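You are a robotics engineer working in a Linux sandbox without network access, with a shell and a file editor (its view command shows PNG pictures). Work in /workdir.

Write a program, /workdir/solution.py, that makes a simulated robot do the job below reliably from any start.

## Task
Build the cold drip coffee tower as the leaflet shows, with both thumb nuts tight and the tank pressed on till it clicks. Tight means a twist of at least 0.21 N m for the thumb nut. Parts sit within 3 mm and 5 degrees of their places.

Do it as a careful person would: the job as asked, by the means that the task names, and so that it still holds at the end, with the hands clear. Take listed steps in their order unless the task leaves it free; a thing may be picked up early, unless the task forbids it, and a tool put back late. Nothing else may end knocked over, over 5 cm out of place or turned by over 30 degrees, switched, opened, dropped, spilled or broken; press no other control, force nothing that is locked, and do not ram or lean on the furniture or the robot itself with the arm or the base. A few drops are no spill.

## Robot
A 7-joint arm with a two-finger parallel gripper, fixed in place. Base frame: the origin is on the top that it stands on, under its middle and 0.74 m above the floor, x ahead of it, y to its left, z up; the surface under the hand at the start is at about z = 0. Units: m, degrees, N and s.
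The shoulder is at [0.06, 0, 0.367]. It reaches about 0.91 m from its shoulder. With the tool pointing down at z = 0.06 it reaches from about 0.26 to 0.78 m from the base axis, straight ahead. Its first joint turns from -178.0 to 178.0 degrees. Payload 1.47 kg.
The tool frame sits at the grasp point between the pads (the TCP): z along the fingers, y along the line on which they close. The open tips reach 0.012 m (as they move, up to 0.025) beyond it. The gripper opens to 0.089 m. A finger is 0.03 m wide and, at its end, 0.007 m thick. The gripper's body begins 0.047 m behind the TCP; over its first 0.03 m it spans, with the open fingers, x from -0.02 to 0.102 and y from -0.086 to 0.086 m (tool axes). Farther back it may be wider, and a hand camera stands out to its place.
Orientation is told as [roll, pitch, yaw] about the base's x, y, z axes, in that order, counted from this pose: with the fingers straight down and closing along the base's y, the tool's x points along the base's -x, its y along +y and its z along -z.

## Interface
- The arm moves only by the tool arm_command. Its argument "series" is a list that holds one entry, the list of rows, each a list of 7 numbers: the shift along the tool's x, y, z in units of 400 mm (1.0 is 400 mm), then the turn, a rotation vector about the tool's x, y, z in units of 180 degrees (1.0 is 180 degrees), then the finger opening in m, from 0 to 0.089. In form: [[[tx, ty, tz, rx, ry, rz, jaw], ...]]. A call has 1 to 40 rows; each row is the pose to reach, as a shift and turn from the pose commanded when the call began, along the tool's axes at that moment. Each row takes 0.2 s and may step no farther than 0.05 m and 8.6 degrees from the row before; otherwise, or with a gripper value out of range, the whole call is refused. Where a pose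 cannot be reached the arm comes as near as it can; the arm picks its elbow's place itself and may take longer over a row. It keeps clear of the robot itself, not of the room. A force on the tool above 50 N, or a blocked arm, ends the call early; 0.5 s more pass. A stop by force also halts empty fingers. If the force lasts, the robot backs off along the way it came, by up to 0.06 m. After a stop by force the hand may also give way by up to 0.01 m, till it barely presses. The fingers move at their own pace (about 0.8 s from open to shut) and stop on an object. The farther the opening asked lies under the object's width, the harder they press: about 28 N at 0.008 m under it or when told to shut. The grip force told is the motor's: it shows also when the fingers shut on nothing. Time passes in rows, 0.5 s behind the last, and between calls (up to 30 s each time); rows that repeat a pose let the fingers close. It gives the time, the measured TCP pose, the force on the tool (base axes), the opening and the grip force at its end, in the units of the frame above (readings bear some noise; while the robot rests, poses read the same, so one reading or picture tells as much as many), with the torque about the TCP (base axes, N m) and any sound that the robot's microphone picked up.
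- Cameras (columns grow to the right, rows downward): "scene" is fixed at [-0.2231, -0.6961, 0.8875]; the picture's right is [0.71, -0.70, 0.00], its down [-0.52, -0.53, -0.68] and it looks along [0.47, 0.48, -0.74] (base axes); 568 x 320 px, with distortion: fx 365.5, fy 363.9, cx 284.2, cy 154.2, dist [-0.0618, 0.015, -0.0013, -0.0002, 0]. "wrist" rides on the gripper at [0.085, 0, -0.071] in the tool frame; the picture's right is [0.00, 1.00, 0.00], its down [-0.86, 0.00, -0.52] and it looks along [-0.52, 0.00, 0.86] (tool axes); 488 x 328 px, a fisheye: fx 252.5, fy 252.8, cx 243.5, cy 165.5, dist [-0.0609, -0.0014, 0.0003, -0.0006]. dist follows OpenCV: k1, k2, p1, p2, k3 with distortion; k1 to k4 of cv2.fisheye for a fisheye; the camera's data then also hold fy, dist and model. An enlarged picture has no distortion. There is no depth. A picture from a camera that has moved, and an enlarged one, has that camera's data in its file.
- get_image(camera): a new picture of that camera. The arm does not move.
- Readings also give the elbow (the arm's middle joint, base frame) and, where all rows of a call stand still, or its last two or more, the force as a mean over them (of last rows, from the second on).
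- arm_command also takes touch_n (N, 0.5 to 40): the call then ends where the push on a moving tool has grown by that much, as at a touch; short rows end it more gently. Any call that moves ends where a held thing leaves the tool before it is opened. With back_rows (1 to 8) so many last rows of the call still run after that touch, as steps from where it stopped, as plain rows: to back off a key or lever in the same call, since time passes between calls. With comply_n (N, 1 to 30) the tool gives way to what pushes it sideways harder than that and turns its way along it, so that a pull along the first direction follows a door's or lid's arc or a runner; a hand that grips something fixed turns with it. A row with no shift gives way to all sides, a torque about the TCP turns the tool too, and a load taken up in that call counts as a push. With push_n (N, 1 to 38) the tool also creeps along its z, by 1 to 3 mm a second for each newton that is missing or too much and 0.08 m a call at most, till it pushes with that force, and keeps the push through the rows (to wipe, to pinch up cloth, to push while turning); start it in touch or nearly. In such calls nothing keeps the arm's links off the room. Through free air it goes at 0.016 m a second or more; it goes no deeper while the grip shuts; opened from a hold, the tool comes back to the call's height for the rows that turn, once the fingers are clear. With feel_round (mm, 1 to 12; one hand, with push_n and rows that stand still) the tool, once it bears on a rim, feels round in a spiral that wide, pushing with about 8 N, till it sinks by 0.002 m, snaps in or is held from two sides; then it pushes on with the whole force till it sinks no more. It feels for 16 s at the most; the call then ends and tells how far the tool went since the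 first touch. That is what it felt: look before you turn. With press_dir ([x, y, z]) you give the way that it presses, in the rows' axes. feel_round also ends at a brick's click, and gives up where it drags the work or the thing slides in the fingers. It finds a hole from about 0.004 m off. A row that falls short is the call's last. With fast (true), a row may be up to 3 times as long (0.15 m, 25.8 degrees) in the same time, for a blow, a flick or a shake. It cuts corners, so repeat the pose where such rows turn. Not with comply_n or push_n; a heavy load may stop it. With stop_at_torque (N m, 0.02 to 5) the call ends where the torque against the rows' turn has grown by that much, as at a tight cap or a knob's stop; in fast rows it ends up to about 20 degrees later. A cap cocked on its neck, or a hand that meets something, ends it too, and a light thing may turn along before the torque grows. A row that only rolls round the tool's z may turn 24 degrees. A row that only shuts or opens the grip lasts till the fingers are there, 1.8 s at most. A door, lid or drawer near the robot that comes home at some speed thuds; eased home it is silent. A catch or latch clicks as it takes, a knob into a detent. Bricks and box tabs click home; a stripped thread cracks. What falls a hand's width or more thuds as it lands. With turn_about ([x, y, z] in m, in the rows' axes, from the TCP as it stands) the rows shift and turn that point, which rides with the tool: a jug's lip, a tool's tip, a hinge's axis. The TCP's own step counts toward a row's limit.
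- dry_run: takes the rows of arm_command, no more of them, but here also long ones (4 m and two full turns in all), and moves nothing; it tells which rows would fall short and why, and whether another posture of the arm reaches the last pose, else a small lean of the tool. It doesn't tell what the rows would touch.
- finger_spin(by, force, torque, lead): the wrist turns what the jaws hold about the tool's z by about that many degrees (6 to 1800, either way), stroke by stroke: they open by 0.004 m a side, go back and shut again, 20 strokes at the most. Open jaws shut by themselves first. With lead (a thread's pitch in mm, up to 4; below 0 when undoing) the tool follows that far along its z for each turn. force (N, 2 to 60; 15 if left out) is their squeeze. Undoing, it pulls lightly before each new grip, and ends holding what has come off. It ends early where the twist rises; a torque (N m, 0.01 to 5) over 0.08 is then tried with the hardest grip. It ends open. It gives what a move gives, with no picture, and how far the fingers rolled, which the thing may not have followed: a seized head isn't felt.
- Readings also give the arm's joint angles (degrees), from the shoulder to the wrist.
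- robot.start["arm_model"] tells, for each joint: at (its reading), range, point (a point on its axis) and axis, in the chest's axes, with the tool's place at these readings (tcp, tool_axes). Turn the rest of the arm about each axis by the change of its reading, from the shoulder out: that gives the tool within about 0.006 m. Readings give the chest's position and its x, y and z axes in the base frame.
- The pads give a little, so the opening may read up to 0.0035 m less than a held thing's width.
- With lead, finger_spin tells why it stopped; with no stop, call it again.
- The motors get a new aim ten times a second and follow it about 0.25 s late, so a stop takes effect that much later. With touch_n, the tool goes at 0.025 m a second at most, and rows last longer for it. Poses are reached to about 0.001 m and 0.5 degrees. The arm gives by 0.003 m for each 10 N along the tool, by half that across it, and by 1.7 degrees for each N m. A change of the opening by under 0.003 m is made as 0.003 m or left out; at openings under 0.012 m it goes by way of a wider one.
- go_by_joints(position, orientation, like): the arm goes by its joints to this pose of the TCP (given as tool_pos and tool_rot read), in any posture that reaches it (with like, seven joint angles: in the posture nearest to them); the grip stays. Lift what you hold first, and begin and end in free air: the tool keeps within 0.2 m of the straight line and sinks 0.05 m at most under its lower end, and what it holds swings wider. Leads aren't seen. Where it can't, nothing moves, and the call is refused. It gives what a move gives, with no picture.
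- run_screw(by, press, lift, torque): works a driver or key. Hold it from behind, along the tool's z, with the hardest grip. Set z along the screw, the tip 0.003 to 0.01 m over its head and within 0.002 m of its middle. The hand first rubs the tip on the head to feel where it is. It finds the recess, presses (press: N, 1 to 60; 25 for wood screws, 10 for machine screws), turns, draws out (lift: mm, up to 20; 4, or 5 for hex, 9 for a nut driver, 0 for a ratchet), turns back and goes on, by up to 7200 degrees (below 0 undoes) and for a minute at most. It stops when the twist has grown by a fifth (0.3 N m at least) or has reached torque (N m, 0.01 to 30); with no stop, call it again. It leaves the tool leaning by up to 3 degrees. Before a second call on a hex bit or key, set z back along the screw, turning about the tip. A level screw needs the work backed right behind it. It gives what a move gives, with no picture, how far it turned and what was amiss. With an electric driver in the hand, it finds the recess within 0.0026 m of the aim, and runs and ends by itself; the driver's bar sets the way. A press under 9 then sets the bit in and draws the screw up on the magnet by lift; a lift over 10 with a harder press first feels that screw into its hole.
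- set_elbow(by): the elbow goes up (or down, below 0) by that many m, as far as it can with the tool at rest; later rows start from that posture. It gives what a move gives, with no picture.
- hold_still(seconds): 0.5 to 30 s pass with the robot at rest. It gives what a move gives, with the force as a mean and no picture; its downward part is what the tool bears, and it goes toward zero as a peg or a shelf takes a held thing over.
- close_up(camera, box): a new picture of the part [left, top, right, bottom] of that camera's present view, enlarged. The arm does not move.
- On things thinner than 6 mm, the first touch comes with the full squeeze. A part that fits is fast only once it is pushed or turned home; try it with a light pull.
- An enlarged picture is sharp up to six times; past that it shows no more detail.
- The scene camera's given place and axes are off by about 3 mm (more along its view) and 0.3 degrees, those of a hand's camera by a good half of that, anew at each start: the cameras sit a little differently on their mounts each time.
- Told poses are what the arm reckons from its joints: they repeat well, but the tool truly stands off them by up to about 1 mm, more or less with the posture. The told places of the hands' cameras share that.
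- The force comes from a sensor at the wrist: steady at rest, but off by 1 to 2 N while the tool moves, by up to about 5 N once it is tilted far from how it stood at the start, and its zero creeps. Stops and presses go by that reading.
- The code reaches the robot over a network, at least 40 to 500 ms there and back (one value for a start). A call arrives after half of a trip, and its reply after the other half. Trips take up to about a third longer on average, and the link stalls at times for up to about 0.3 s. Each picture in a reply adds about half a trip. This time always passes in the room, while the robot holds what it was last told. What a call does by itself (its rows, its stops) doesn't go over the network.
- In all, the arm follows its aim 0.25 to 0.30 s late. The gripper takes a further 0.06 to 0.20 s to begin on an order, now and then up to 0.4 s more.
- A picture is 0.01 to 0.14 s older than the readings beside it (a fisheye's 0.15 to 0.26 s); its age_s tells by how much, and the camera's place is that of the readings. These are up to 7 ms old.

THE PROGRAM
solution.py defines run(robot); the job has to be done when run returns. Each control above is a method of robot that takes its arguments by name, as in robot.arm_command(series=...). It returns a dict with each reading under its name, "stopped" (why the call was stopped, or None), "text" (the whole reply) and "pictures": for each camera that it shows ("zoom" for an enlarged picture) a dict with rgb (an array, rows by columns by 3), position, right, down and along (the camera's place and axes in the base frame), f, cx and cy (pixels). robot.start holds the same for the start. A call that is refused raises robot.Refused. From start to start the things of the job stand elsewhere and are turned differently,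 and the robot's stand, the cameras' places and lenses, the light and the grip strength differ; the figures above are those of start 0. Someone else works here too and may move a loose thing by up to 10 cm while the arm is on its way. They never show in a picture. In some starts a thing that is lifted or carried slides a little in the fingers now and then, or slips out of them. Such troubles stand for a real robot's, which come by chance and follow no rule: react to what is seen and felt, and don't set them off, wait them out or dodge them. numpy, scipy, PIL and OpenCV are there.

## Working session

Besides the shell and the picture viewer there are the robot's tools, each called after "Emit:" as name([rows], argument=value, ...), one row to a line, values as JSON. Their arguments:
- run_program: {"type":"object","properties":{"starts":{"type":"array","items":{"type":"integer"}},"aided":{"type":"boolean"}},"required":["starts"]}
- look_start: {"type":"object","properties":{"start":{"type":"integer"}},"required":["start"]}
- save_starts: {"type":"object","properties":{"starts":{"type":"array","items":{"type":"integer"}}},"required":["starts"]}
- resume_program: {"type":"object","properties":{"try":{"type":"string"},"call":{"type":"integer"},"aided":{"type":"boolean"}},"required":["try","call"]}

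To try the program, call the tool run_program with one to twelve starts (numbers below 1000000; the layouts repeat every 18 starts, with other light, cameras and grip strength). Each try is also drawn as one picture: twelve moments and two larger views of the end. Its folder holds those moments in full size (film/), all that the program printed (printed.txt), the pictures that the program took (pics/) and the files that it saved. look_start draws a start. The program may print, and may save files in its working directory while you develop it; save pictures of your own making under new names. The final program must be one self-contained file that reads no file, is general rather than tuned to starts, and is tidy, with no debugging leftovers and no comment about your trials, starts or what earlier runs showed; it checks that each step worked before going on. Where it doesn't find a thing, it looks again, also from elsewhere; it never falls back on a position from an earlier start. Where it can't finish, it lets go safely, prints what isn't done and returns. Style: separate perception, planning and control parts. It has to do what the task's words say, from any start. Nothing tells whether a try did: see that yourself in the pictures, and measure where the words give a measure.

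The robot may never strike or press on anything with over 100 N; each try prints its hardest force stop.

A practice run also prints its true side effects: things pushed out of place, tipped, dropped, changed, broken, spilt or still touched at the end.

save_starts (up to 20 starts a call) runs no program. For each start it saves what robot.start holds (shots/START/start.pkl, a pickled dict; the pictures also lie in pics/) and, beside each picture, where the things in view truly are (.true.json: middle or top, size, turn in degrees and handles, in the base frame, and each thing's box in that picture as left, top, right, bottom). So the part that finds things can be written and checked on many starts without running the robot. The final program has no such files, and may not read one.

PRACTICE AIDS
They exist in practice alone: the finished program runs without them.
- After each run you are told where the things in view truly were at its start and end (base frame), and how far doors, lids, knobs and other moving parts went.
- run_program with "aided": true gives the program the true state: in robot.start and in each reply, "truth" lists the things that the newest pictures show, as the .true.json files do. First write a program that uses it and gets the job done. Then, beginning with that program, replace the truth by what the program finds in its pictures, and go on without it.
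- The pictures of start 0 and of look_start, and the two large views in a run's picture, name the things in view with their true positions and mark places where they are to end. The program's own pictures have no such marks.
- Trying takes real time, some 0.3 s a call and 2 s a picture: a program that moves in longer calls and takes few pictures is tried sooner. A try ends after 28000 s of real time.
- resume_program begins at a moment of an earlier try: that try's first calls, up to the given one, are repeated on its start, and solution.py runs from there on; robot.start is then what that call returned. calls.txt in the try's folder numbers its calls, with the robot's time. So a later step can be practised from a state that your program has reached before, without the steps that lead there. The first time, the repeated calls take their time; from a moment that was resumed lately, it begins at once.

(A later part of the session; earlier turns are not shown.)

```bash
cd /workdir && cat src/50_plan.py
```

```text
# ======================================================================================
# Planning: postures, ways and grasps
# ======================================================================================

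def clearance(points, solids, radii=0.0, enough=0.06):
    """The least distance from the points (or balls) to the solids, counted up to enough."""
    middle = (points.min(0) + points.max(0)) / 2
    spread = np.linalg.norm(points - middle, axis=1).max() + np.max(radii)
    near = [s for s in solids if s.distance(middle) < spread + enough]
    return min([enough] + [(s.distance(points) - radii).min() for s in near])


def along(poses, step):
    """Poses at most step apart on the straight legs between the given ones."""
    yield poses[0]
    for A, B in zip(poses, poses[1:]):
        count = max(1, int(np.ceil(gap(A, B)[0] / step)))
        for k in range(count):
            yield between(A, B, (k + 1) / count)


@dataclass
class Way:
    """Straight legs from a pose in free air, reached with joints, down to the last pose."""
    joints: np.ndarray
    poses: list
    jaw: float
    room: float


@dataclass
class Move:
    """How a part gets from where it is to goal; final tells whether that is its seat."""
    hold: Hold
    pick: Way
    place: Way
    goal: np.ndarray
    final: bool


class Planner:
    ARM_ROOM, TRAVEL_ROOM, HAND_ROOM, AMPLE_ROOM, OWN_ROOM = 0.022, 0.028, 0.0025, 0.008, 0.009

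    def __init__(self, kinematics, world):
        self.kinematics, self.world = kinematics, world

    def arm_margin(self, joints, solids, own_room=ARM_ROOM):
        """How much more room the arm's links have than they need."""
        if not self.kinematics.allows(joints):
            return -1.0
        centres, radii = self.kinematics.balls(joints)
        own = min(clearance(centres, POLE, radii), clearance(centres[10:], STAND, radii[10:]))
        return min(clearance(centres, solids + [self.world.table], radii) - self.ARM_ROOM, own - own_room)

    def hand_margin(self, tool, points, solids):
        return clearance(apply(tool, points), solids + STAND + POLE + [self.world.table]) - self.TRAVEL_ROOM

    def posture(self, target, points):
        """Joint angles that put the tool at target in free air, or None."""
        solids = self.world.solids()
        if self.hand_margin(target, points, solids) < 0:
            return None
        return next((q for q in self.kinematics.postures(target) if self.arm_margin(q, solids) > 0.003), None)

    def vantage(self, point, level, points, turns=(0, 45, -45, 90, -90, 135, -135), pitches=(15, 0, 30, -12, 42)):
        """Joint angles at which the camera, level high, looks at point; None if there are none.

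        Turns count from the camera standing outward."""
        for spin, pitch in sorted(itertools.product(turns, pitches),
                                  key=lambda pair: turns.index(pair[0]) + 1.5 * pitches.index(pair[1])):
            axes = tool_axes(bearing(point - SHOULDER) + 180 + spin, pitch)
            sight = axes @ CAMERA[:3, 2]
            eye = point + sight * (level - point[2]) / sight[2]
            joints = self.posture(pose(eye - axes @ CAMERA[:3, 3], axes), points)
            if joints is not None and -42 < joints[1] and abs(joints[2]) < 50:
                return joints
        return None

    def follow(self, poses, solids):
        """Joint angles at the first pose from which the arm can follow the straight legs, or None."""
        for start in self.kinematics.postures(poses[0]):
            joints = start
            for k, stop in enumerate(along(poses, 0.05)):
                before, joints = joints, self.kinematics.solve(stop, joints)
                if self.arm_margin(joints, solids, 0.012 if k else 0.025) < 0 or np.abs(joints - before).max() > 90:
                    break
            else:
                return start
        return None

    def _rises(self, joints):
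        """The same posture, and postures higher up and nearer to the middle of the reach."""
        yield joints
        tool = self.kinematics.forward(joints)
        outward = (tool[:3, 3] - SHOULDER) * (1, 1, 0)
        inward = unit(outward) * np.clip(np.linalg.norm(outward), 0.33, 0.55) - outward
        for level, share in ((0.22, 0), (0.32, 0), (0.42, 0), (0.42, 1), (0.52, 1)):
            if level > tool[2, 3] + 0.03:
                raised = self.kinematics.solve(shifted(tool, Z * (level - tool[2, 3]) + share * inward), joints)
                if raised is not None:
                    yield raised
        if abs(joints[2]) > 20:
            yield np.array([joints[0], 0, joints[2], 102, 0, 78, joints[6]])
        for spread in (0, -25, 25):
            yield np.array([joints[0] + joints[2] + spread, 0, 0, 102, 0, 78, joints[6]])

    def route(self, start, goal, points):
        """Postures to pass on the way from start to goal; the joints move evenly from each to the next."""
        solids = self.world.solids()
        stops = list(self._rises(start)) + list(self._rises(goal))[::-1]
        last = len(stops) - 1

        def margins(joints):
            return np.array([self.arm_margin(joints, solids),
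                             self.hand_margin(self.kinematics.forward(joints), points, solids)])

        first_lack, last_lack = (np.maximum(0.002 - margins(end), 0) for end in (start, goal))

        def passable(a, b):
            count = int(np.ceil(np.abs((stops[b] - stops[a]) * (1, 1, 1, 1, 0.5, 0.5, 0.3)).max() / 2.5)) + 1
            for share in sorted(np.linspace(0, 1, count + 1)[1:], key=lambda s: abs(s - 0.5)):
                excused = np.maximum(first_lack * (a == 0) * (1 - share ** 2),
                                     last_lack * (b == last) * (1 - (1 - share) ** 2))
                if (margins(stops[a] + share * (stops[b] - stops[a])) + excused).min() < 0:
                    return False
            return True

        queue, reached = [(0.0, [0])], set()
        while queue:
            cost, path = heapq.heappop(queue)
            if path[-1] in reached or len(path) > 1 and not passable(*path[-2:]):
                continue
            if path[-1] == last:
                return [stops[k] for k in path[1:]]
            reached.add(path[-1])
            for k in set(range(len(stops))) - reached:
                heapq.heappush(queue, (cost + 40 + np.abs(stops[k] - stops[path[-1]])[:6].max(), path + [k]))
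        raise Trouble("there is no free way for the arm")

    def way(self, tool, rises, hold, thing, aim=None):
        """The way down to tool and back up, for a hand that takes or leaves thing; None if it is barred.

        Rises are the way's corners as seen from tool."""
        poses = [shifted(tool, rise) for rise in rises[::-1]] + [tool]
        lowest = apply(tool, hand_points(hold.width))[:, 2].min()
        others = [s for s in self.world.solids(without=aim) + self.world.boards if s.top > lowest - 0.0003]
        if lowest < 0.0005:
            return None
        for spare in (0.018, 0.012, 0.007):
            jaw = round(min(OPEN, hold.width + spare), 3)
            points = np.vstack([hand_points(jaw), finger_points(hold.width)])
            if clearance(apply(tool, points), STAND + POLE) < self.OWN_ROOM:
                continue
            room = min(clearance(apply(T, points), others) for T in along([shifted(tool, rises[0]), tool], 0.03))
            if room > self.AMPLE_ROOM or room > self.HAND_ROOM and spare < 0.01:
                break
        else:
            return None
        if clearance(apply(tool, palm_points()), thing.solids) < 0.004:
            return None
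        load = np.vstack([s.skin(0.006) for s in thing.solids])
        for T in along(poses, 0.03):
            hand = apply(T, hand_points(jaw))
            if (clearance(hand, others) < self.HAND_ROOM or clearance(hand, STAND + POLE) < self.OWN_ROOM
                    or clearance(load + T[:3, 3] - tool[:3, 3], STAND) < 0.003):
                return None
        joints = self.follow(poses, others)
        return None if joints is None else Way(joints, poses, jaw, room)

    def _best(self, ways, enough=4):
        """The roomiest of the first few ways that are not barred."""
        found = []
        for way in ways:
            if way is not None:
                found.append(way)
                if way.room > 2 * self.AMPLE_ROOM or len(found) == enough:
                    break
        return max(found, key=lambda way: way.room, default=None)

    def _turns(self, thing, hold):
        """The poses of the part that look alike; those come first that put the hand's camera outward."""
        step = 15 if thing.kind.round else 180
        alike = [thing.at]
        if thing.kind.reversible:
            alike.append(thing.at @ pose(Z * thing.kind.height, turn(X, 180)))
        options = []
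        for at in alike:
            if abs(at[2, 2]) < 0.95 and thing.kind.round:
                at = pose(at[:3, 3], np.column_stack([np.cross(unit(np.cross(Z, at[:3, 2])), at[:3, 2]),
                                                      unit(np.cross(Z, at[:3, 2])), at[:3, 2]]))
            options += [at @ pose(axes=turn(Z, spin)) for spin in range(0, 360, step)]
        outward = unit((thing.middle - SHOULDER) * (1, 1, 0))
        tools = [(at, at @ hold.tool) for at in options]
        tools = [(at, tool) for at, tool in tools if tool[2, 2] < -0.15 and abs(tool[2, 1]) < 0.3]
        return [at for at, tool in sorted(tools, key=lambda pair: -pair[1][:3, 0] @ outward)]

    def pick(self, thing, hold):
        outward = unit((thing.middle - SHOULDER) * (1, 1, 0))

        def ways(roll):
            for at in self._turns(thing, hold):
                tool = at @ hold.tool
                tool = tool @ pose(axes=turn(X, roll * np.sign(tool[:3, 1] @ outward)))
                cramped = STAND[0].distance(thing.middle) < 0.16 or roll
                for out in (0.03, 0.08) if cramped else (0,):
                    yield self.way(tool, [Z * 0.018, Z * 0.04 + min(out, 0.03) * outward * bool(roll),
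                                          Z * 0.12 + out * outward], hold, thing, thing)

        for roll in (0,) if thing.kind.round else (0, 6, 12, 18, 24, 30):
            way = self._best(ways(roll))
            if way is not None:
                return way
        return None

    def place(self, thing, goal, hold, top):
        """The way down to goal; at its start the part's foot hangs at the level top."""
        placed = Thing(thing.kind, goal)
        rise = max(0.05, top - min(apply(goal, Z * z)[2] for z in (0, thing.kind.height)))
        return self._best(self.way(at @ hold.tool, [Z * rise], hold, placed, thing) for at in self._turns(placed, hold))

    def free_spots(self, thing):
        """Places on the table with room round them, within easy reach, the nearest to thing first."""
        world = self.world
        spots = ground_grid((-0.6, -0.7), (0.7, 0.7), 0.03).reshape(-1, 3).astype(float)
        others = world.solids(without=thing) + world.boards + STAND
        room = np.min([s.distance(spots + Z * s.at[2, 3].clip(0, 0.08)) for s in others], axis=0) - thing.kind.radius
        inside = (np.abs(apply(inverse(world.table.at), spots)[:, :2]) < np.array(world.table.half[:2]) - 0.08).all(1)
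        reach = np.linalg.norm((spots - SHOULDER)[:, :2], axis=1)
        cost = np.linalg.norm(spots - thing.middle, axis=1) * 0.05 - np.minimum(room, 0.09)
        good = inside & (reach > 0.3) & (reach < 0.62) & (room > 0.03)
        return spots[good][np.argsort(cost[good])]

    def move(self, thing, seat):
        """Straight to the seat if one hold serves both ends; else to a free spot where such a hold is possible."""
        kind = thing.kind
        top = max(ROD_TOP + 0.03, seat[2, 3] + 0.05)
        fits = False
        for hold in kind.fitting:
            place = self.place(thing, seat, hold, top)
            pick = place and self.pick(thing, hold)
            if pick is not None:
                return Move(hold, pick, place, seat, True)
            fits |= place is not None
        if not fits:
            raise Trouble(f"the hand cannot bring the {kind.name} to its place")
        for hold in kind.fitting + list(kind.fetching):
            pick = self.pick(thing, hold)
            if pick is None:
                continue
            for spot in self.free_spots(thing)[:12]:
                goal = pose(spot, turn(Z, bearing(spot - SHOULDER) + 90))
                place = self.place(thing, goal, hold, 0.1)
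                if place is not None:
                    return Move(hold, pick, place, goal, False)
        raise Trouble(f"the hand cannot get at the {kind.name}")
```

```bash
cd /workdir && cat dev/x_aided.py dev/x_survey2.py dev/logrobot.py dev/det_all.py dev/det_test.py dev/env.py dev/truthworld.py dev/plan_test.py dev/why.py dev/ed.py
```

```text
import os
def run(robot):
    robot=_Log(robot); arm=Arm(robot); S=_pk.load(open(SURVEY,'rb')) if os.path.exists(SURVEY) else print('no file access')
    kin=Kinematics(START0 if 'arm_model' not in robot.start else robot.start); data=[]; last={}
    def pic(cam='wrist',box=None):
        r=robot.get_image(camera=cam) if box is None else robot.close_up(camera=cam,box=[float(b) for b in box])
        last['truth']=r.get('truth',[]); return r['pictures']['zoom' if box else cam]
    W=pic()
    def zoom(c,half):
        v=View(W); v.at=arm.at@CAMERA; u=v.project(np.array(c)); h=max(40,252*half/np.linalg.norm(v.eye-c))
        if not (20<u[0]<468 and 20<u[1]<300): return None
        return pic(box=np.clip([u[0]-h,u[1]-h,u[0]+h,u[1]+h],0,[488,328,488,328]).tolist())
    def see(th,stage,extra=()):
        arm.rest(); p=zoom(th.middle,max(th.kind.height/2,th.kind.radius)+0.02) or pic()
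        c=[t for t in last['truth'] if NAMES.get(t['name']) is th.kind]
        t=min(c,key=lambda t:np.linalg.norm(t['centre']-th.middle)) if c else None
        robot.note(stage,th.kind.name,t and (t['centre'],t['yaw'],t['tilt'],t['foot_top_z']),'expected',np.round(th.middle,4))
        data.append(dict(stage=stage,kind=th.kind.name,pic=p,truth=t,at=th.at.copy(),opening=arm.opening,extra=[zoom(c,h) for c,h in extra],full=pic()))
        _pk.dump(data,open('steps.pkl','wb'))
        return t
    table=Solid(*S['table']); world=true_world(table,S['truth']); pl=Planner(kin,world)
    B=world.base.at
    if BASEFIX is not None: B=world.base.at=pose(B[:3,3]+BASEFIX[:3],turn(Z,bearing(B[:3,0])+BASEFIX[3]))
    def legs(poses,**k):
        for T in poses:
            if arm.line(T,**k): robot.note('stopped',arm.stopped); return arm.stopped
    def settle(T):
        arm.rest(); err=T@inverse(arm.at); arm.line(pose(arm.aim[:3,3]+T[:3,3]-arm.at[:3,3],err[:3,:3]@arm.aim[:3,:3]))
    def carry(th,m):
        kind=th.kind
        arm.set_jaw(m.pick.jaw); arm.travel(pl,m.pick.joints,hand_points(m.pick.jaw)[::3])
        t=see(th,'hover')
        if t is not None and np.linalg.norm(t['centre']-th.middle)>0.003:
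            robot.note('MOVED'); th.at=true_thing(t).at; return None
        legs(m.pick.poses[1:-1]); t=see(th,'near')
        if t is not None and np.linalg.norm(t['centre']-th.middle)>0.003:
            robot.note('MOVED'); th.at=true_thing(t).at; legs(m.pick.poses[-2::-1]); return None
        legs(m.pick.poses[-1:],touch_n=8)
        arm.set_jaw(max(0,m.hold.width-0.012)); legs(m.pick.poses[-2::-1]); world.loose.remove(th)
        held=Thing(kind,arm.at@inverse(m.hold.tool)); see(held,'lifted')
        load=apply(inverse(m.hold.tool),np.vstack([s.skin(0.008) for s in kind.solids]))
        arm.travel(pl,m.place.joints,np.vstack([hand_points(m.hold.width)[::3],load]))
        held.at=arm.at@inverse(m.hold.tool); t=see(held,'above',[(apply(B,(x,0,ROD_TOP)),0.02) for x in (-ROD_X,ROD_X)] if m.final else [])
        if arm.opening<m.hold.width-0.008: raise Trouble('lost it')
        fix=np.zeros(3)
        if t is not None and np.linalg.norm(t['centre']-held.middle)>0.0018: fix=(held.middle-t['centre']); robot.note('fix',fix)
        top,end=(shifted(T,fix) for T in m.place.poses)
        arm.line(top); settle(top); end=pose(end[:3,3]+arm.aim[:3,3]-top[:3,3],arm.aim[:3,:3])
        if kind is NUT and m.final:
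            arm.line(end,touch_n=4); arm.rest(); held.at=arm.at@inverse(m.hold.tool); see(held,'onrod')
            for k in range(4):
                arm._read(robot.finger_spin(by=720,force=15,torque=0.3,lead=1.25),None); see(held,'spun')
                if arm.stopped or 'twist' in arm.reply['text']: break
            arm.jaw=m.place.jaw
        else:
            arm.line(shifted(end,-Z*0.004),touch_n=5); arm.rest(); robot.note('down to',np.round((arm.at[:3,3]-end[:3,3])*1000,1),arm.force)
            if kind is TANK and m.final:
                for f in (10,20,30,38): arm.line(arm.aim,rest=8,push_n=f); robot.note('push',f,np.round((arm.at[:3,3]-end[:3,3])*1000,1),arm.force)
        arm.set_jaw(m.place.jaw)
        new=Thing(kind,m.goal); arm.line(shifted(arm.aim,Z*(top[2,3]-arm.aim[2,3]))); t=see(new,'placed')
        if m.final: world.built.append(new)
        else: world.loose.append(new)
        return m.final
    for n,(kind,x,z) in enumerate(seats()):
        seat=B@pose((x,0,z))
        if n<FIRST:
            world.loose.remove([t for t in world.loose if t.kind is kind][0]); world.built.append(Thing(kind,seat)); continue
        robot.note('=== STEP',n,kind.name,'call',robot.n)
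        for k in range(5):
            c=[t for t in world.loose if t.kind is kind]; th=c[0] if k==0 else c[-1] if done is False else th
            done=carry(th,pl.move(th,seat))
            if done: break
SURVEY='/workdir/runs/010_start18/survey.pkl'; FIRST=0; BASEFIX=None

def run(robot):
    robot=_Log(robot); arm=Arm(robot); kin=Kinematics(robot.start)
    data={'survey':[], 'calib':[]}; truth={}
    def pic(cam='wrist',box=None):
        r=robot.get_image(camera=cam) if box is None else robot.close_up(camera=cam,box=[float(b) for b in box])
        for t in r.get('truth',[]): truth[(t['name'],round(t['centre'][0],2),round(t['centre'][1],2))]=t
        return r['pictures']['zoom' if box else cam]
    P=robot.start['pictures']; data['start']=robot.start
    def zoom(c,half):
        v=View(P['wrist']); v.at=arm.at@CAMERA; u=v.project(np.array(c)); h=max(40,252*half/np.linalg.norm(v.eye-c))
        if not (20<u[0]<468 and 20<u[1]<300): return None
        return pic(box=np.clip([u[0]-h,u[1]-h,u[0]+h,u[1]+h],0,[488,328,488,328]).tolist())
    table=find_table([View(P['scene']),View(P['wrist'],OPEN)]); walls=walls_round(table)
    world=World(table,walls+[box((-table.half[0],1),(-1,1),(0,0.29)).moved(table.at)]); pl=Planner(kin,world); H=hand_points(OPEN)[::3]
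    arm.line(shifted(arm.at,Z*(0.36-arm.at[2,3])))
    spots=[]
    for v in (-0.45,0.4):
        for u in (-0.72,-0.36,0,0.36,0.72):
            c=apply(table.at,(v*table.half[0],u*table.half[1],0.02)); d=(c-SHOULDER)*(1,1,0); r=np.linalg.norm(d)
            c=c+unit(d)*(np.clip(r,0.2,0.72)-r)
            q=pl.vantage(c,0.45,H)
            if q is None: robot.note('no spot',u,v)
            else: spots.append(q)
    for q in sorted(spots,key=lambda q:q[0]+q[2]):
        try: arm.travel(pl,q,H)
        except (robot.Refused,Trouble) as e: robot.note('fail',e); continue
        arm.rest(); data['survey'].append(pic())
        for name,c in (('leaflet',apply(table.at,(0.27,-0.1,0.15))),):
            if not any(t['name']==name for t in truth.values()): zoom(c,0.05)
        ls=[t for t in truth.values() if t['name']=='long sleeve']
        if ls and not any(t['name']=='parts board' for t in truth.values()): zoom(np.array(ls[0]['centre'])*(1,1,0),0.05)
    data['scene']=pic('scene')
    data['truth']=list(truth.values()); data['table']=(table.at,table.half)
    _pk.dump(data,open('survey.pkl','wb'))
    world=true_world(table,truth.values()); pl=Planner(kin,world); b=world.base.at; c=b[:3,3]; az=bearing(c-SHOULDER)
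    for y in sorted((bearing(b[:3,0])+90*k+45 for k in range(4)),key=lambda y:wrap(180+az-y)):
        q=pl.posture(pose(c+Z*0.31,tool_axes(y)),H)
        if q is None: robot.note('no calib',y); continue
        try: arm.travel(pl,q,H)
        except (robot.Refused,Trouble) as e: robot.note('fail',e); continue
        arm.rest()
        data['calib'].append([zoom(apply(b,(0.07,0,0.243)),0.02),zoom(apply(b,(-0.07,0,0.243)),0.02),zoom(c+Z*0.02,0.06),pic()])
    _pk.dump(data,open('survey.pkl','wb'))

import pickle as _pk, time as _tm
class _Log:
    """dev only: logs every call to log.txt"""
    def __init__(s,r): s._r=r; s.start=r.start; s.Refused=r.Refused; s.f=open('log.txt','w'); s.n=0; s.calls=[]; s.t0=_tm.time()
    def note(s,*a): print('#',*a,file=s.f,flush=True)
    def __getattr__(s,name):
        fn=getattr(s._r,name)
        def call(**kw):
            k2={k:(('%d rows->'%len(v[0]))+str(np.round(np.array(v[0][-1])*[400,400,400,180,180,180,1000],1).tolist()) if k=='series' else (np.round(v,3).tolist() if not isinstance(v,str) else v)) for k,v in kw.items()}
            s.n+=1
            try: r=fn(**kw)
            except s.Refused as e:
                print(s.n,name,k2,'REFUSED',e,file=s.f,flush=True); raise
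            std=('time_s','tool_pos','tool_rot','contact_force','moment','opening','grip_force','joint angles')
            skip=std+('elbow','joints allow','chest ','truth')
            extra=' | '.join(l for l in r['text'].split('\n') if not l.startswith(skip))
            print(s.n,'[%.0f]'%(_tm.time()-s.t0),name,k2,*[r[k] for k in std if k in r],extra if name not in('close_up','get_image') else '',file=s.f,flush=True)
            if r.get('truth'): s.truth=r['truth']
            return r
        return call
exec(open('/workdir/dev/det_test.py').read())
PARTS=[k for k,_,_ in seats()]
def detect(run_):
    d,table,views,tw=load(run_); w=World(table); t0=time.time(); out=[]; mid=table.at[:3,3]
    F=Finder(w,views,mid,1); th=F.guess([LEAFLET_FOOT])[0]; at=th.at if th.at[:3,1]@table.at[:3,0]>0 else th.at@pose(axes=turn(Z,180))
    L,s=fit(Thing(LEAFLET,at),views,(.01,.01,.0005,.2,.2,3),(0.025,0.01,0.005)); w.fixtures+=L.solids+[s.moved(L.at) for s in LEAFLET_PROP]
    out.append('L%.2f %s %.0f'%(s,np.round(apply(inverse(table.at),L.at[:3,3])[:2],3),wrap(bearing(L.at[:3,1])-bearing(table.at[:3,0]))))
    w.base=Finder(w,views,mid,1).guess([BASE])[0]
    if d.get('calib') and len(d['calib'])>2:
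        E,w.base=calibrate(w.base,[[View(p,OPEN) for p in row if p is not None] for row in d['calib']]); [v.mount(E) for v in views]
    w.boards=Finder(w,views,mid,1).guess([PEG_BOARD,RACK])
    g=Finder(w,views,mid,1).guess(PARTS)
    lost=[t for t in tw.loose if not any(np.linalg.norm((f.middle-t.middle)[:2])<0.015 for f in g)]
    odd=[f for f in g+w.boards+[w.base] if not near(f,tw).startswith('OK') and not (f.kind in(PEG_BOARD,TANK) and near(f,tw)=='-')]
    print(run_,'%.0fs'%(time.time()-t0),*out,len(g),'|',*['%s:%s'%(th.kind.name[:6],near(th,tw)) for th in odd],'lost',[t.kind.name for t in lost],flush=True)
    ims=[]
    for th,col in [(t,(0,255,0)) for t in lost]+[(f,(0,0,255)) for f in odd if near(f,tw)=='-']:
        vs=sorted([v for v in views if v.inside(th.middle) and v.sample(v.open_pixels(),v.project(th.middle[None]))[0]>0.5],key=lambda v:np.linalg.norm(v.eye-th.middle))[:3]
        for v in vs:
            u=((v.project(th.middle)+0.5)*3).astype(int); im=np.pad(overlay(v,[],3),((100,100),(100,100),(0,0))); im=im[u[1]:u[1]+200,u[0]:u[0]+200].copy(); cv2.circle(im,(100,100),2,col,-1)
            cv2.putText(im,run_[-2:]+' '+th.kind.name,(2,12),0,0.45,col,1); ims.append(im)
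    return ims
if __name__=='__main__':
    from multiprocessing import Pool
    cv2.setNumThreads(1)
    with Pool(2) as p: ims=sum(p.map(detect,sys.argv[1:] or RUNS,1),[])
    if ims: mont(ims[:54],'dev/v.png',9,0.8)
exec(open('/workdir/dev/env.py').read())
import time
def load(run):
    d=pickle.load(open(f'/workdir/runs/{run}/survey.pkl','rb')); table=Solid(*d['table']); views=[View(p,OPEN) for p in d['survey']]; tint=table_tint(views)
    for v in views: v.tint=tint
    return d,table,views,true_world(table,d['truth'])
def near(th,tw):
    c=[t for t in tw.loose+tw.boards+[tw.base] if t is not None]; t=min(c,key=lambda t:np.linalg.norm(t.middle-th.middle)+0.004*(t.kind is not th.kind)); e=np.linalg.norm(t.middle-th.middle)*1000
    return ('OK' if t.kind is th.kind and abs(t.at[2,2]-th.at[2,2])<0.3 else t.kind.name[:6])+'%.0f'%e if e<40 else '-'
RUNS=[f.split('/')[-2] for f in sorted(glob.glob('/workdir/runs/*/survey.pkl')) if not '007_' in f and not '009_' in f]
import sys,glob,pickle,os; sys.path.insert(0,'/workdir/dev')
from mont import mont
from cam0 import start,loadpic
for _f in sorted(glob.glob('/workdir/src/*.py')): exec(compile(open(_f).read(),_f,'exec'))
np.set_printoptions(precision=4,suppress=True,linewidth=170)
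def plane(v,o,eu,ev,ur,vr,S,grid=None,lab=2):
    U,V=np.meshgrid(np.arange(ur[0],ur[1],1/S),np.arange(vr[0],vr[1],1/S))
    im=v.sample(v.rgb[...,::-1].copy(),v.project(np.array(o)+U[...,None]*np.array(eu)+V[...,None]*np.array(ev)))
    im=(255*(im/255.)**0.75).astype('u1')
    if grid:
        for t in np.arange(np.ceil(ur[0]/grid)*grid,ur[1]-1/S,grid):
            x=int(round((t-ur[0])*S)); im[::5,x]=(0,0,255) if abs(t)>1e-6 else (0,255,0)
            if round(t/grid)%lab==0: cv2.putText(im,'%d'%round(t*1000),(x-8,im.shape[0]-4),0,0.35,(0,255,255),1)
        for t in np.arange(np.ceil(vr[0]/grid)*grid,vr[1]-1/S,grid):
            y=int(round((t-vr[0])*S)); im[y,::5]=(0,0,255) if abs(t)>1e-6 else (0,255,0)
            if round(t/grid)%lab==0: cv2.putText(im,'%d'%round(-t*1000),(0,y+3),0,0.35,(0,255,255),1)
    return im
exec(open('/workdir/dev/truthworld.py').read())
def overlay(v,things,scale=1,screens=()):
    im=(255*(v.rgb[...,::-1]/255.)**0.65).astype('u1').copy()
    if scale!=1: im=cv2.resize(im,None,fx=scale,fy=scale,interpolation=cv2.INTER_CUBIC)
    for th,col in things:
        e=visible_edges(th,v,screens)
        for u in (v.project(e.points)+0.5)*scale-0.5: cv2.circle(im,tuple(np.int32(np.round(u*16))),12,col,-1,cv2.LINE_AA,4)
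    return im
KINDS={k.name:k for k in NAMES.values()}

NAMES={'drip tower base':BASE,'drip valve':VALVE,'grounds cup':CUP,'long sleeve':LONG_SLEEVE,'rod collar':COLLAR,'short sleeve':SHORT_SLEEVE,'small carafe':CARAFE,'small hole shelf':SMALL_SHELF,'stem filter':FILTER,'tank lid':LID,'thumb nut':NUT,'water tank':TANK,'wide hole shelf':WIDE_SHELF}
def true_thing(t):
    k=NAMES[t['name']]; R=turn(Z,t['yaw'])@turn(Y,t['tilt'])
    c=np.array(t['centre'],float)
    if t['tilt']==0:
        c[2]=t['foot_top_z'][0]; return Thing(k,pose(c,R))
    return Thing(k,pose(c-R[:,2]*k.height/2,R))
def true_world(table,truth):
    w=World(table)
    for t in truth:
        if t['name']=='leaflet':
            T=pose(np.array(t['centre'])*(1,1,0),turn(Z,t['yaw']))
            if T[:3,1]@table.at[:3,0]<0: T=T@pose(axes=turn(Z,180))
            w.fixtures+=[Solid(T@pose((0,-0.0965+0.074,0.129),turn(X,-30)),(0.21,0.003,0.15)),box((-0.21,0.21),(0,0.097),(0,0.18)).moved(T)]
        elif t['name'] in NAMES:
            th=true_thing(t)
            if th.kind is BASE: w.base=th
            else: w.loose.append(th)
        elif t['name']=='parts board': w.boards.append(Thing(PEG_BOARD,pose(np.array(t['centre'])*(1,1,0),turn(Z,t['yaw']))))
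    if len(w.fixtures)==0: w.fixtures.append(box((0.17,1),(-0.33,0.12),(0.02,0.29)).moved(table.at))
    sh=[t for t in w.loose if t.kind in (WIDE_SHELF,SMALL_SHELF)]
    if len(sh)==2: w.boards.append(Thing(RACK,shifted(between(sh[0].at,sh[1].at,0.5),-Z*0.02)))
    return w
def seats():
    b=PLATE_TOP
    return [(LONG_SLEEVE,-ROD_X,b),(LONG_SLEEVE,ROD_X,b),(CARAFE,0,b),(WIDE_SHELF,0,b+.105),(CUP,0,b+.089),(FILTER,0,b+.092),(SHORT_SLEEVE,-ROD_X,b+.115),(SHORT_SLEEVE,ROD_X,b+.115),
      (SMALL_SHELF,0,b+.19),(COLLAR,-ROD_X,b+.2),(COLLAR,ROD_X,b+.2),(NUT,-ROD_X,b+.208),(NUT,ROD_X,b+.208),(VALVE,0,b+.18),(TANK,0,b+.211),(LID,0,b+.286)]
exec(open('/workdir/dev/env.py').read()); exec(open('/workdir/dev/truthworld.py').read())
import json,time
for i in map(int,sys.argv[1:]):
    s=start(i); P=s['pictures']; table=find_table([View(P['scene']),View(P['wrist'],OPEN)])
    seen={}
    for cam in ['scene','wrist']:
        for th in json.load(open(f'shots/{i}/pics/000_{cam}.true.json'))['things']: seen[(th['name'],tuple(th['centre']))]=th
    for f in sorted(glob.glob('runs/*/survey.pkl')):
        if int(f.split('start')[1].split('/')[0])%18==i:
            for th in pickle.load(open(f,'rb'))['truth']:
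                if th['name'] in ('leaflet','parts board') or not any(k[0]==th['name'] and np.linalg.norm(np.subtract(k[1],th['centre']))<0.01 for k in seen): seen[(th['name'],tuple(th['centre']))]=th
    w=true_world(table,seen.values()); kin=Kinematics(s); pl=Planner(kin,w); q=np.array(s['joint angles']); out=[]; t0=time.time()
    for kind,x,z in seats():
        seat=w.base.at@pose((x,0,z)); c=[t for t in w.loose if t.kind is kind]
        if c:
            th=c[0]
            try:
                for n in range(3):
                    m=pl.move(th,seat); k=(kind.fitting+list(kind.fetching)).index(m.hold)
                    r1=pl.route(q,m.pick.joints,hand_points(m.pick.jaw)[::3]); w.loose.remove(th)
                    load=apply(inverse(m.hold.tool),np.vstack([s_.skin(0.008) for s_ in kind.solids]))
                    r2=pl.route(m.pick.joints,m.place.joints,np.vstack([hand_points(m.hold.width)[::3],load])); q=m.place.joints
                    out.append('%s%s h%d %.0f/%.0f s%.0f/%.0f r%d%d'%(kind.name[:7],'' if m.final else '*',k,m.pick.room*1000,m.place.room*1000,m.pick.joints[2],m.place.joints[2],len(r1),len(r2)))
                    if m.final: break
                    th=Thing(kind,m.goal); w.loose.append(th)
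            except Trouble as e:
                if os.environ.get('DBG'): import traceback; traceback.print_exc(); print(q,m.pick.joints,m.place.joints,m.pick.poses[0][:3,3],m.place.poses[0][:3,3])
                out.append('!!! %s: %s'%(kind.name,e))
                if th in w.loose: w.loose.remove(th)
        w.built.append(Thing(kind,seat))
    import re; print(i,'%.0fs'%(time.time()-t0),' | '.join(x for x in out if os.environ.get('ALL') or '*' in x or '!!!' in x or not ' h0' in x or re.search(r' h\d+ [0-6]/|/[0-5] s',x)),flush=True)
import collections
WHY=collections.Counter()
def _prof(frame,event,arg):
    if event=='return' and frame.f_code.co_name in('way','follow','passable','posture'):
        bad=arg is None or arg is False or isinstance(arg,np.bool_) and not arg
        WHY[(frame.f_code.co_name,frame.f_lineno,'bad' if bad else 'ok')]+=1
def why(fn):
    WHY.clear(); sys.setprofile(_prof)
    try: r=fn()
    except Trouble as e: r=e
    sys.setprofile(None); L=open('/workdir/src/50_plan.py').read().split('\n')
    for k,n in sorted(WHY.items()): print('  ',k,n,L[k[1]-2].strip()[:90] if k[2]=='bad' else '')
    return r
def layout(run):
    d=pickle.load(open(f'/workdir/runs/{run}/survey.pkl','rb')); table=Solid(*d['table']); w=true_world(table,d['truth']); kin=Kinematics(start(0)); return d,w,kin,Planner(kin,w)
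def edit(path,*pairs):
    s=open(path).read()
    for a,b in pairs:
        assert s.count(a)==1,(path,a,s.count(a))
        s=s.replace(a,b)
    open(path,'w').write(s)
def cut(path,a,b,new):
    s=open(path).read(); i=s.index(a); j=len(s) if b is None else s.index(b,i)
    open(path,'w').write(s[:i]+new+s[j:])
```

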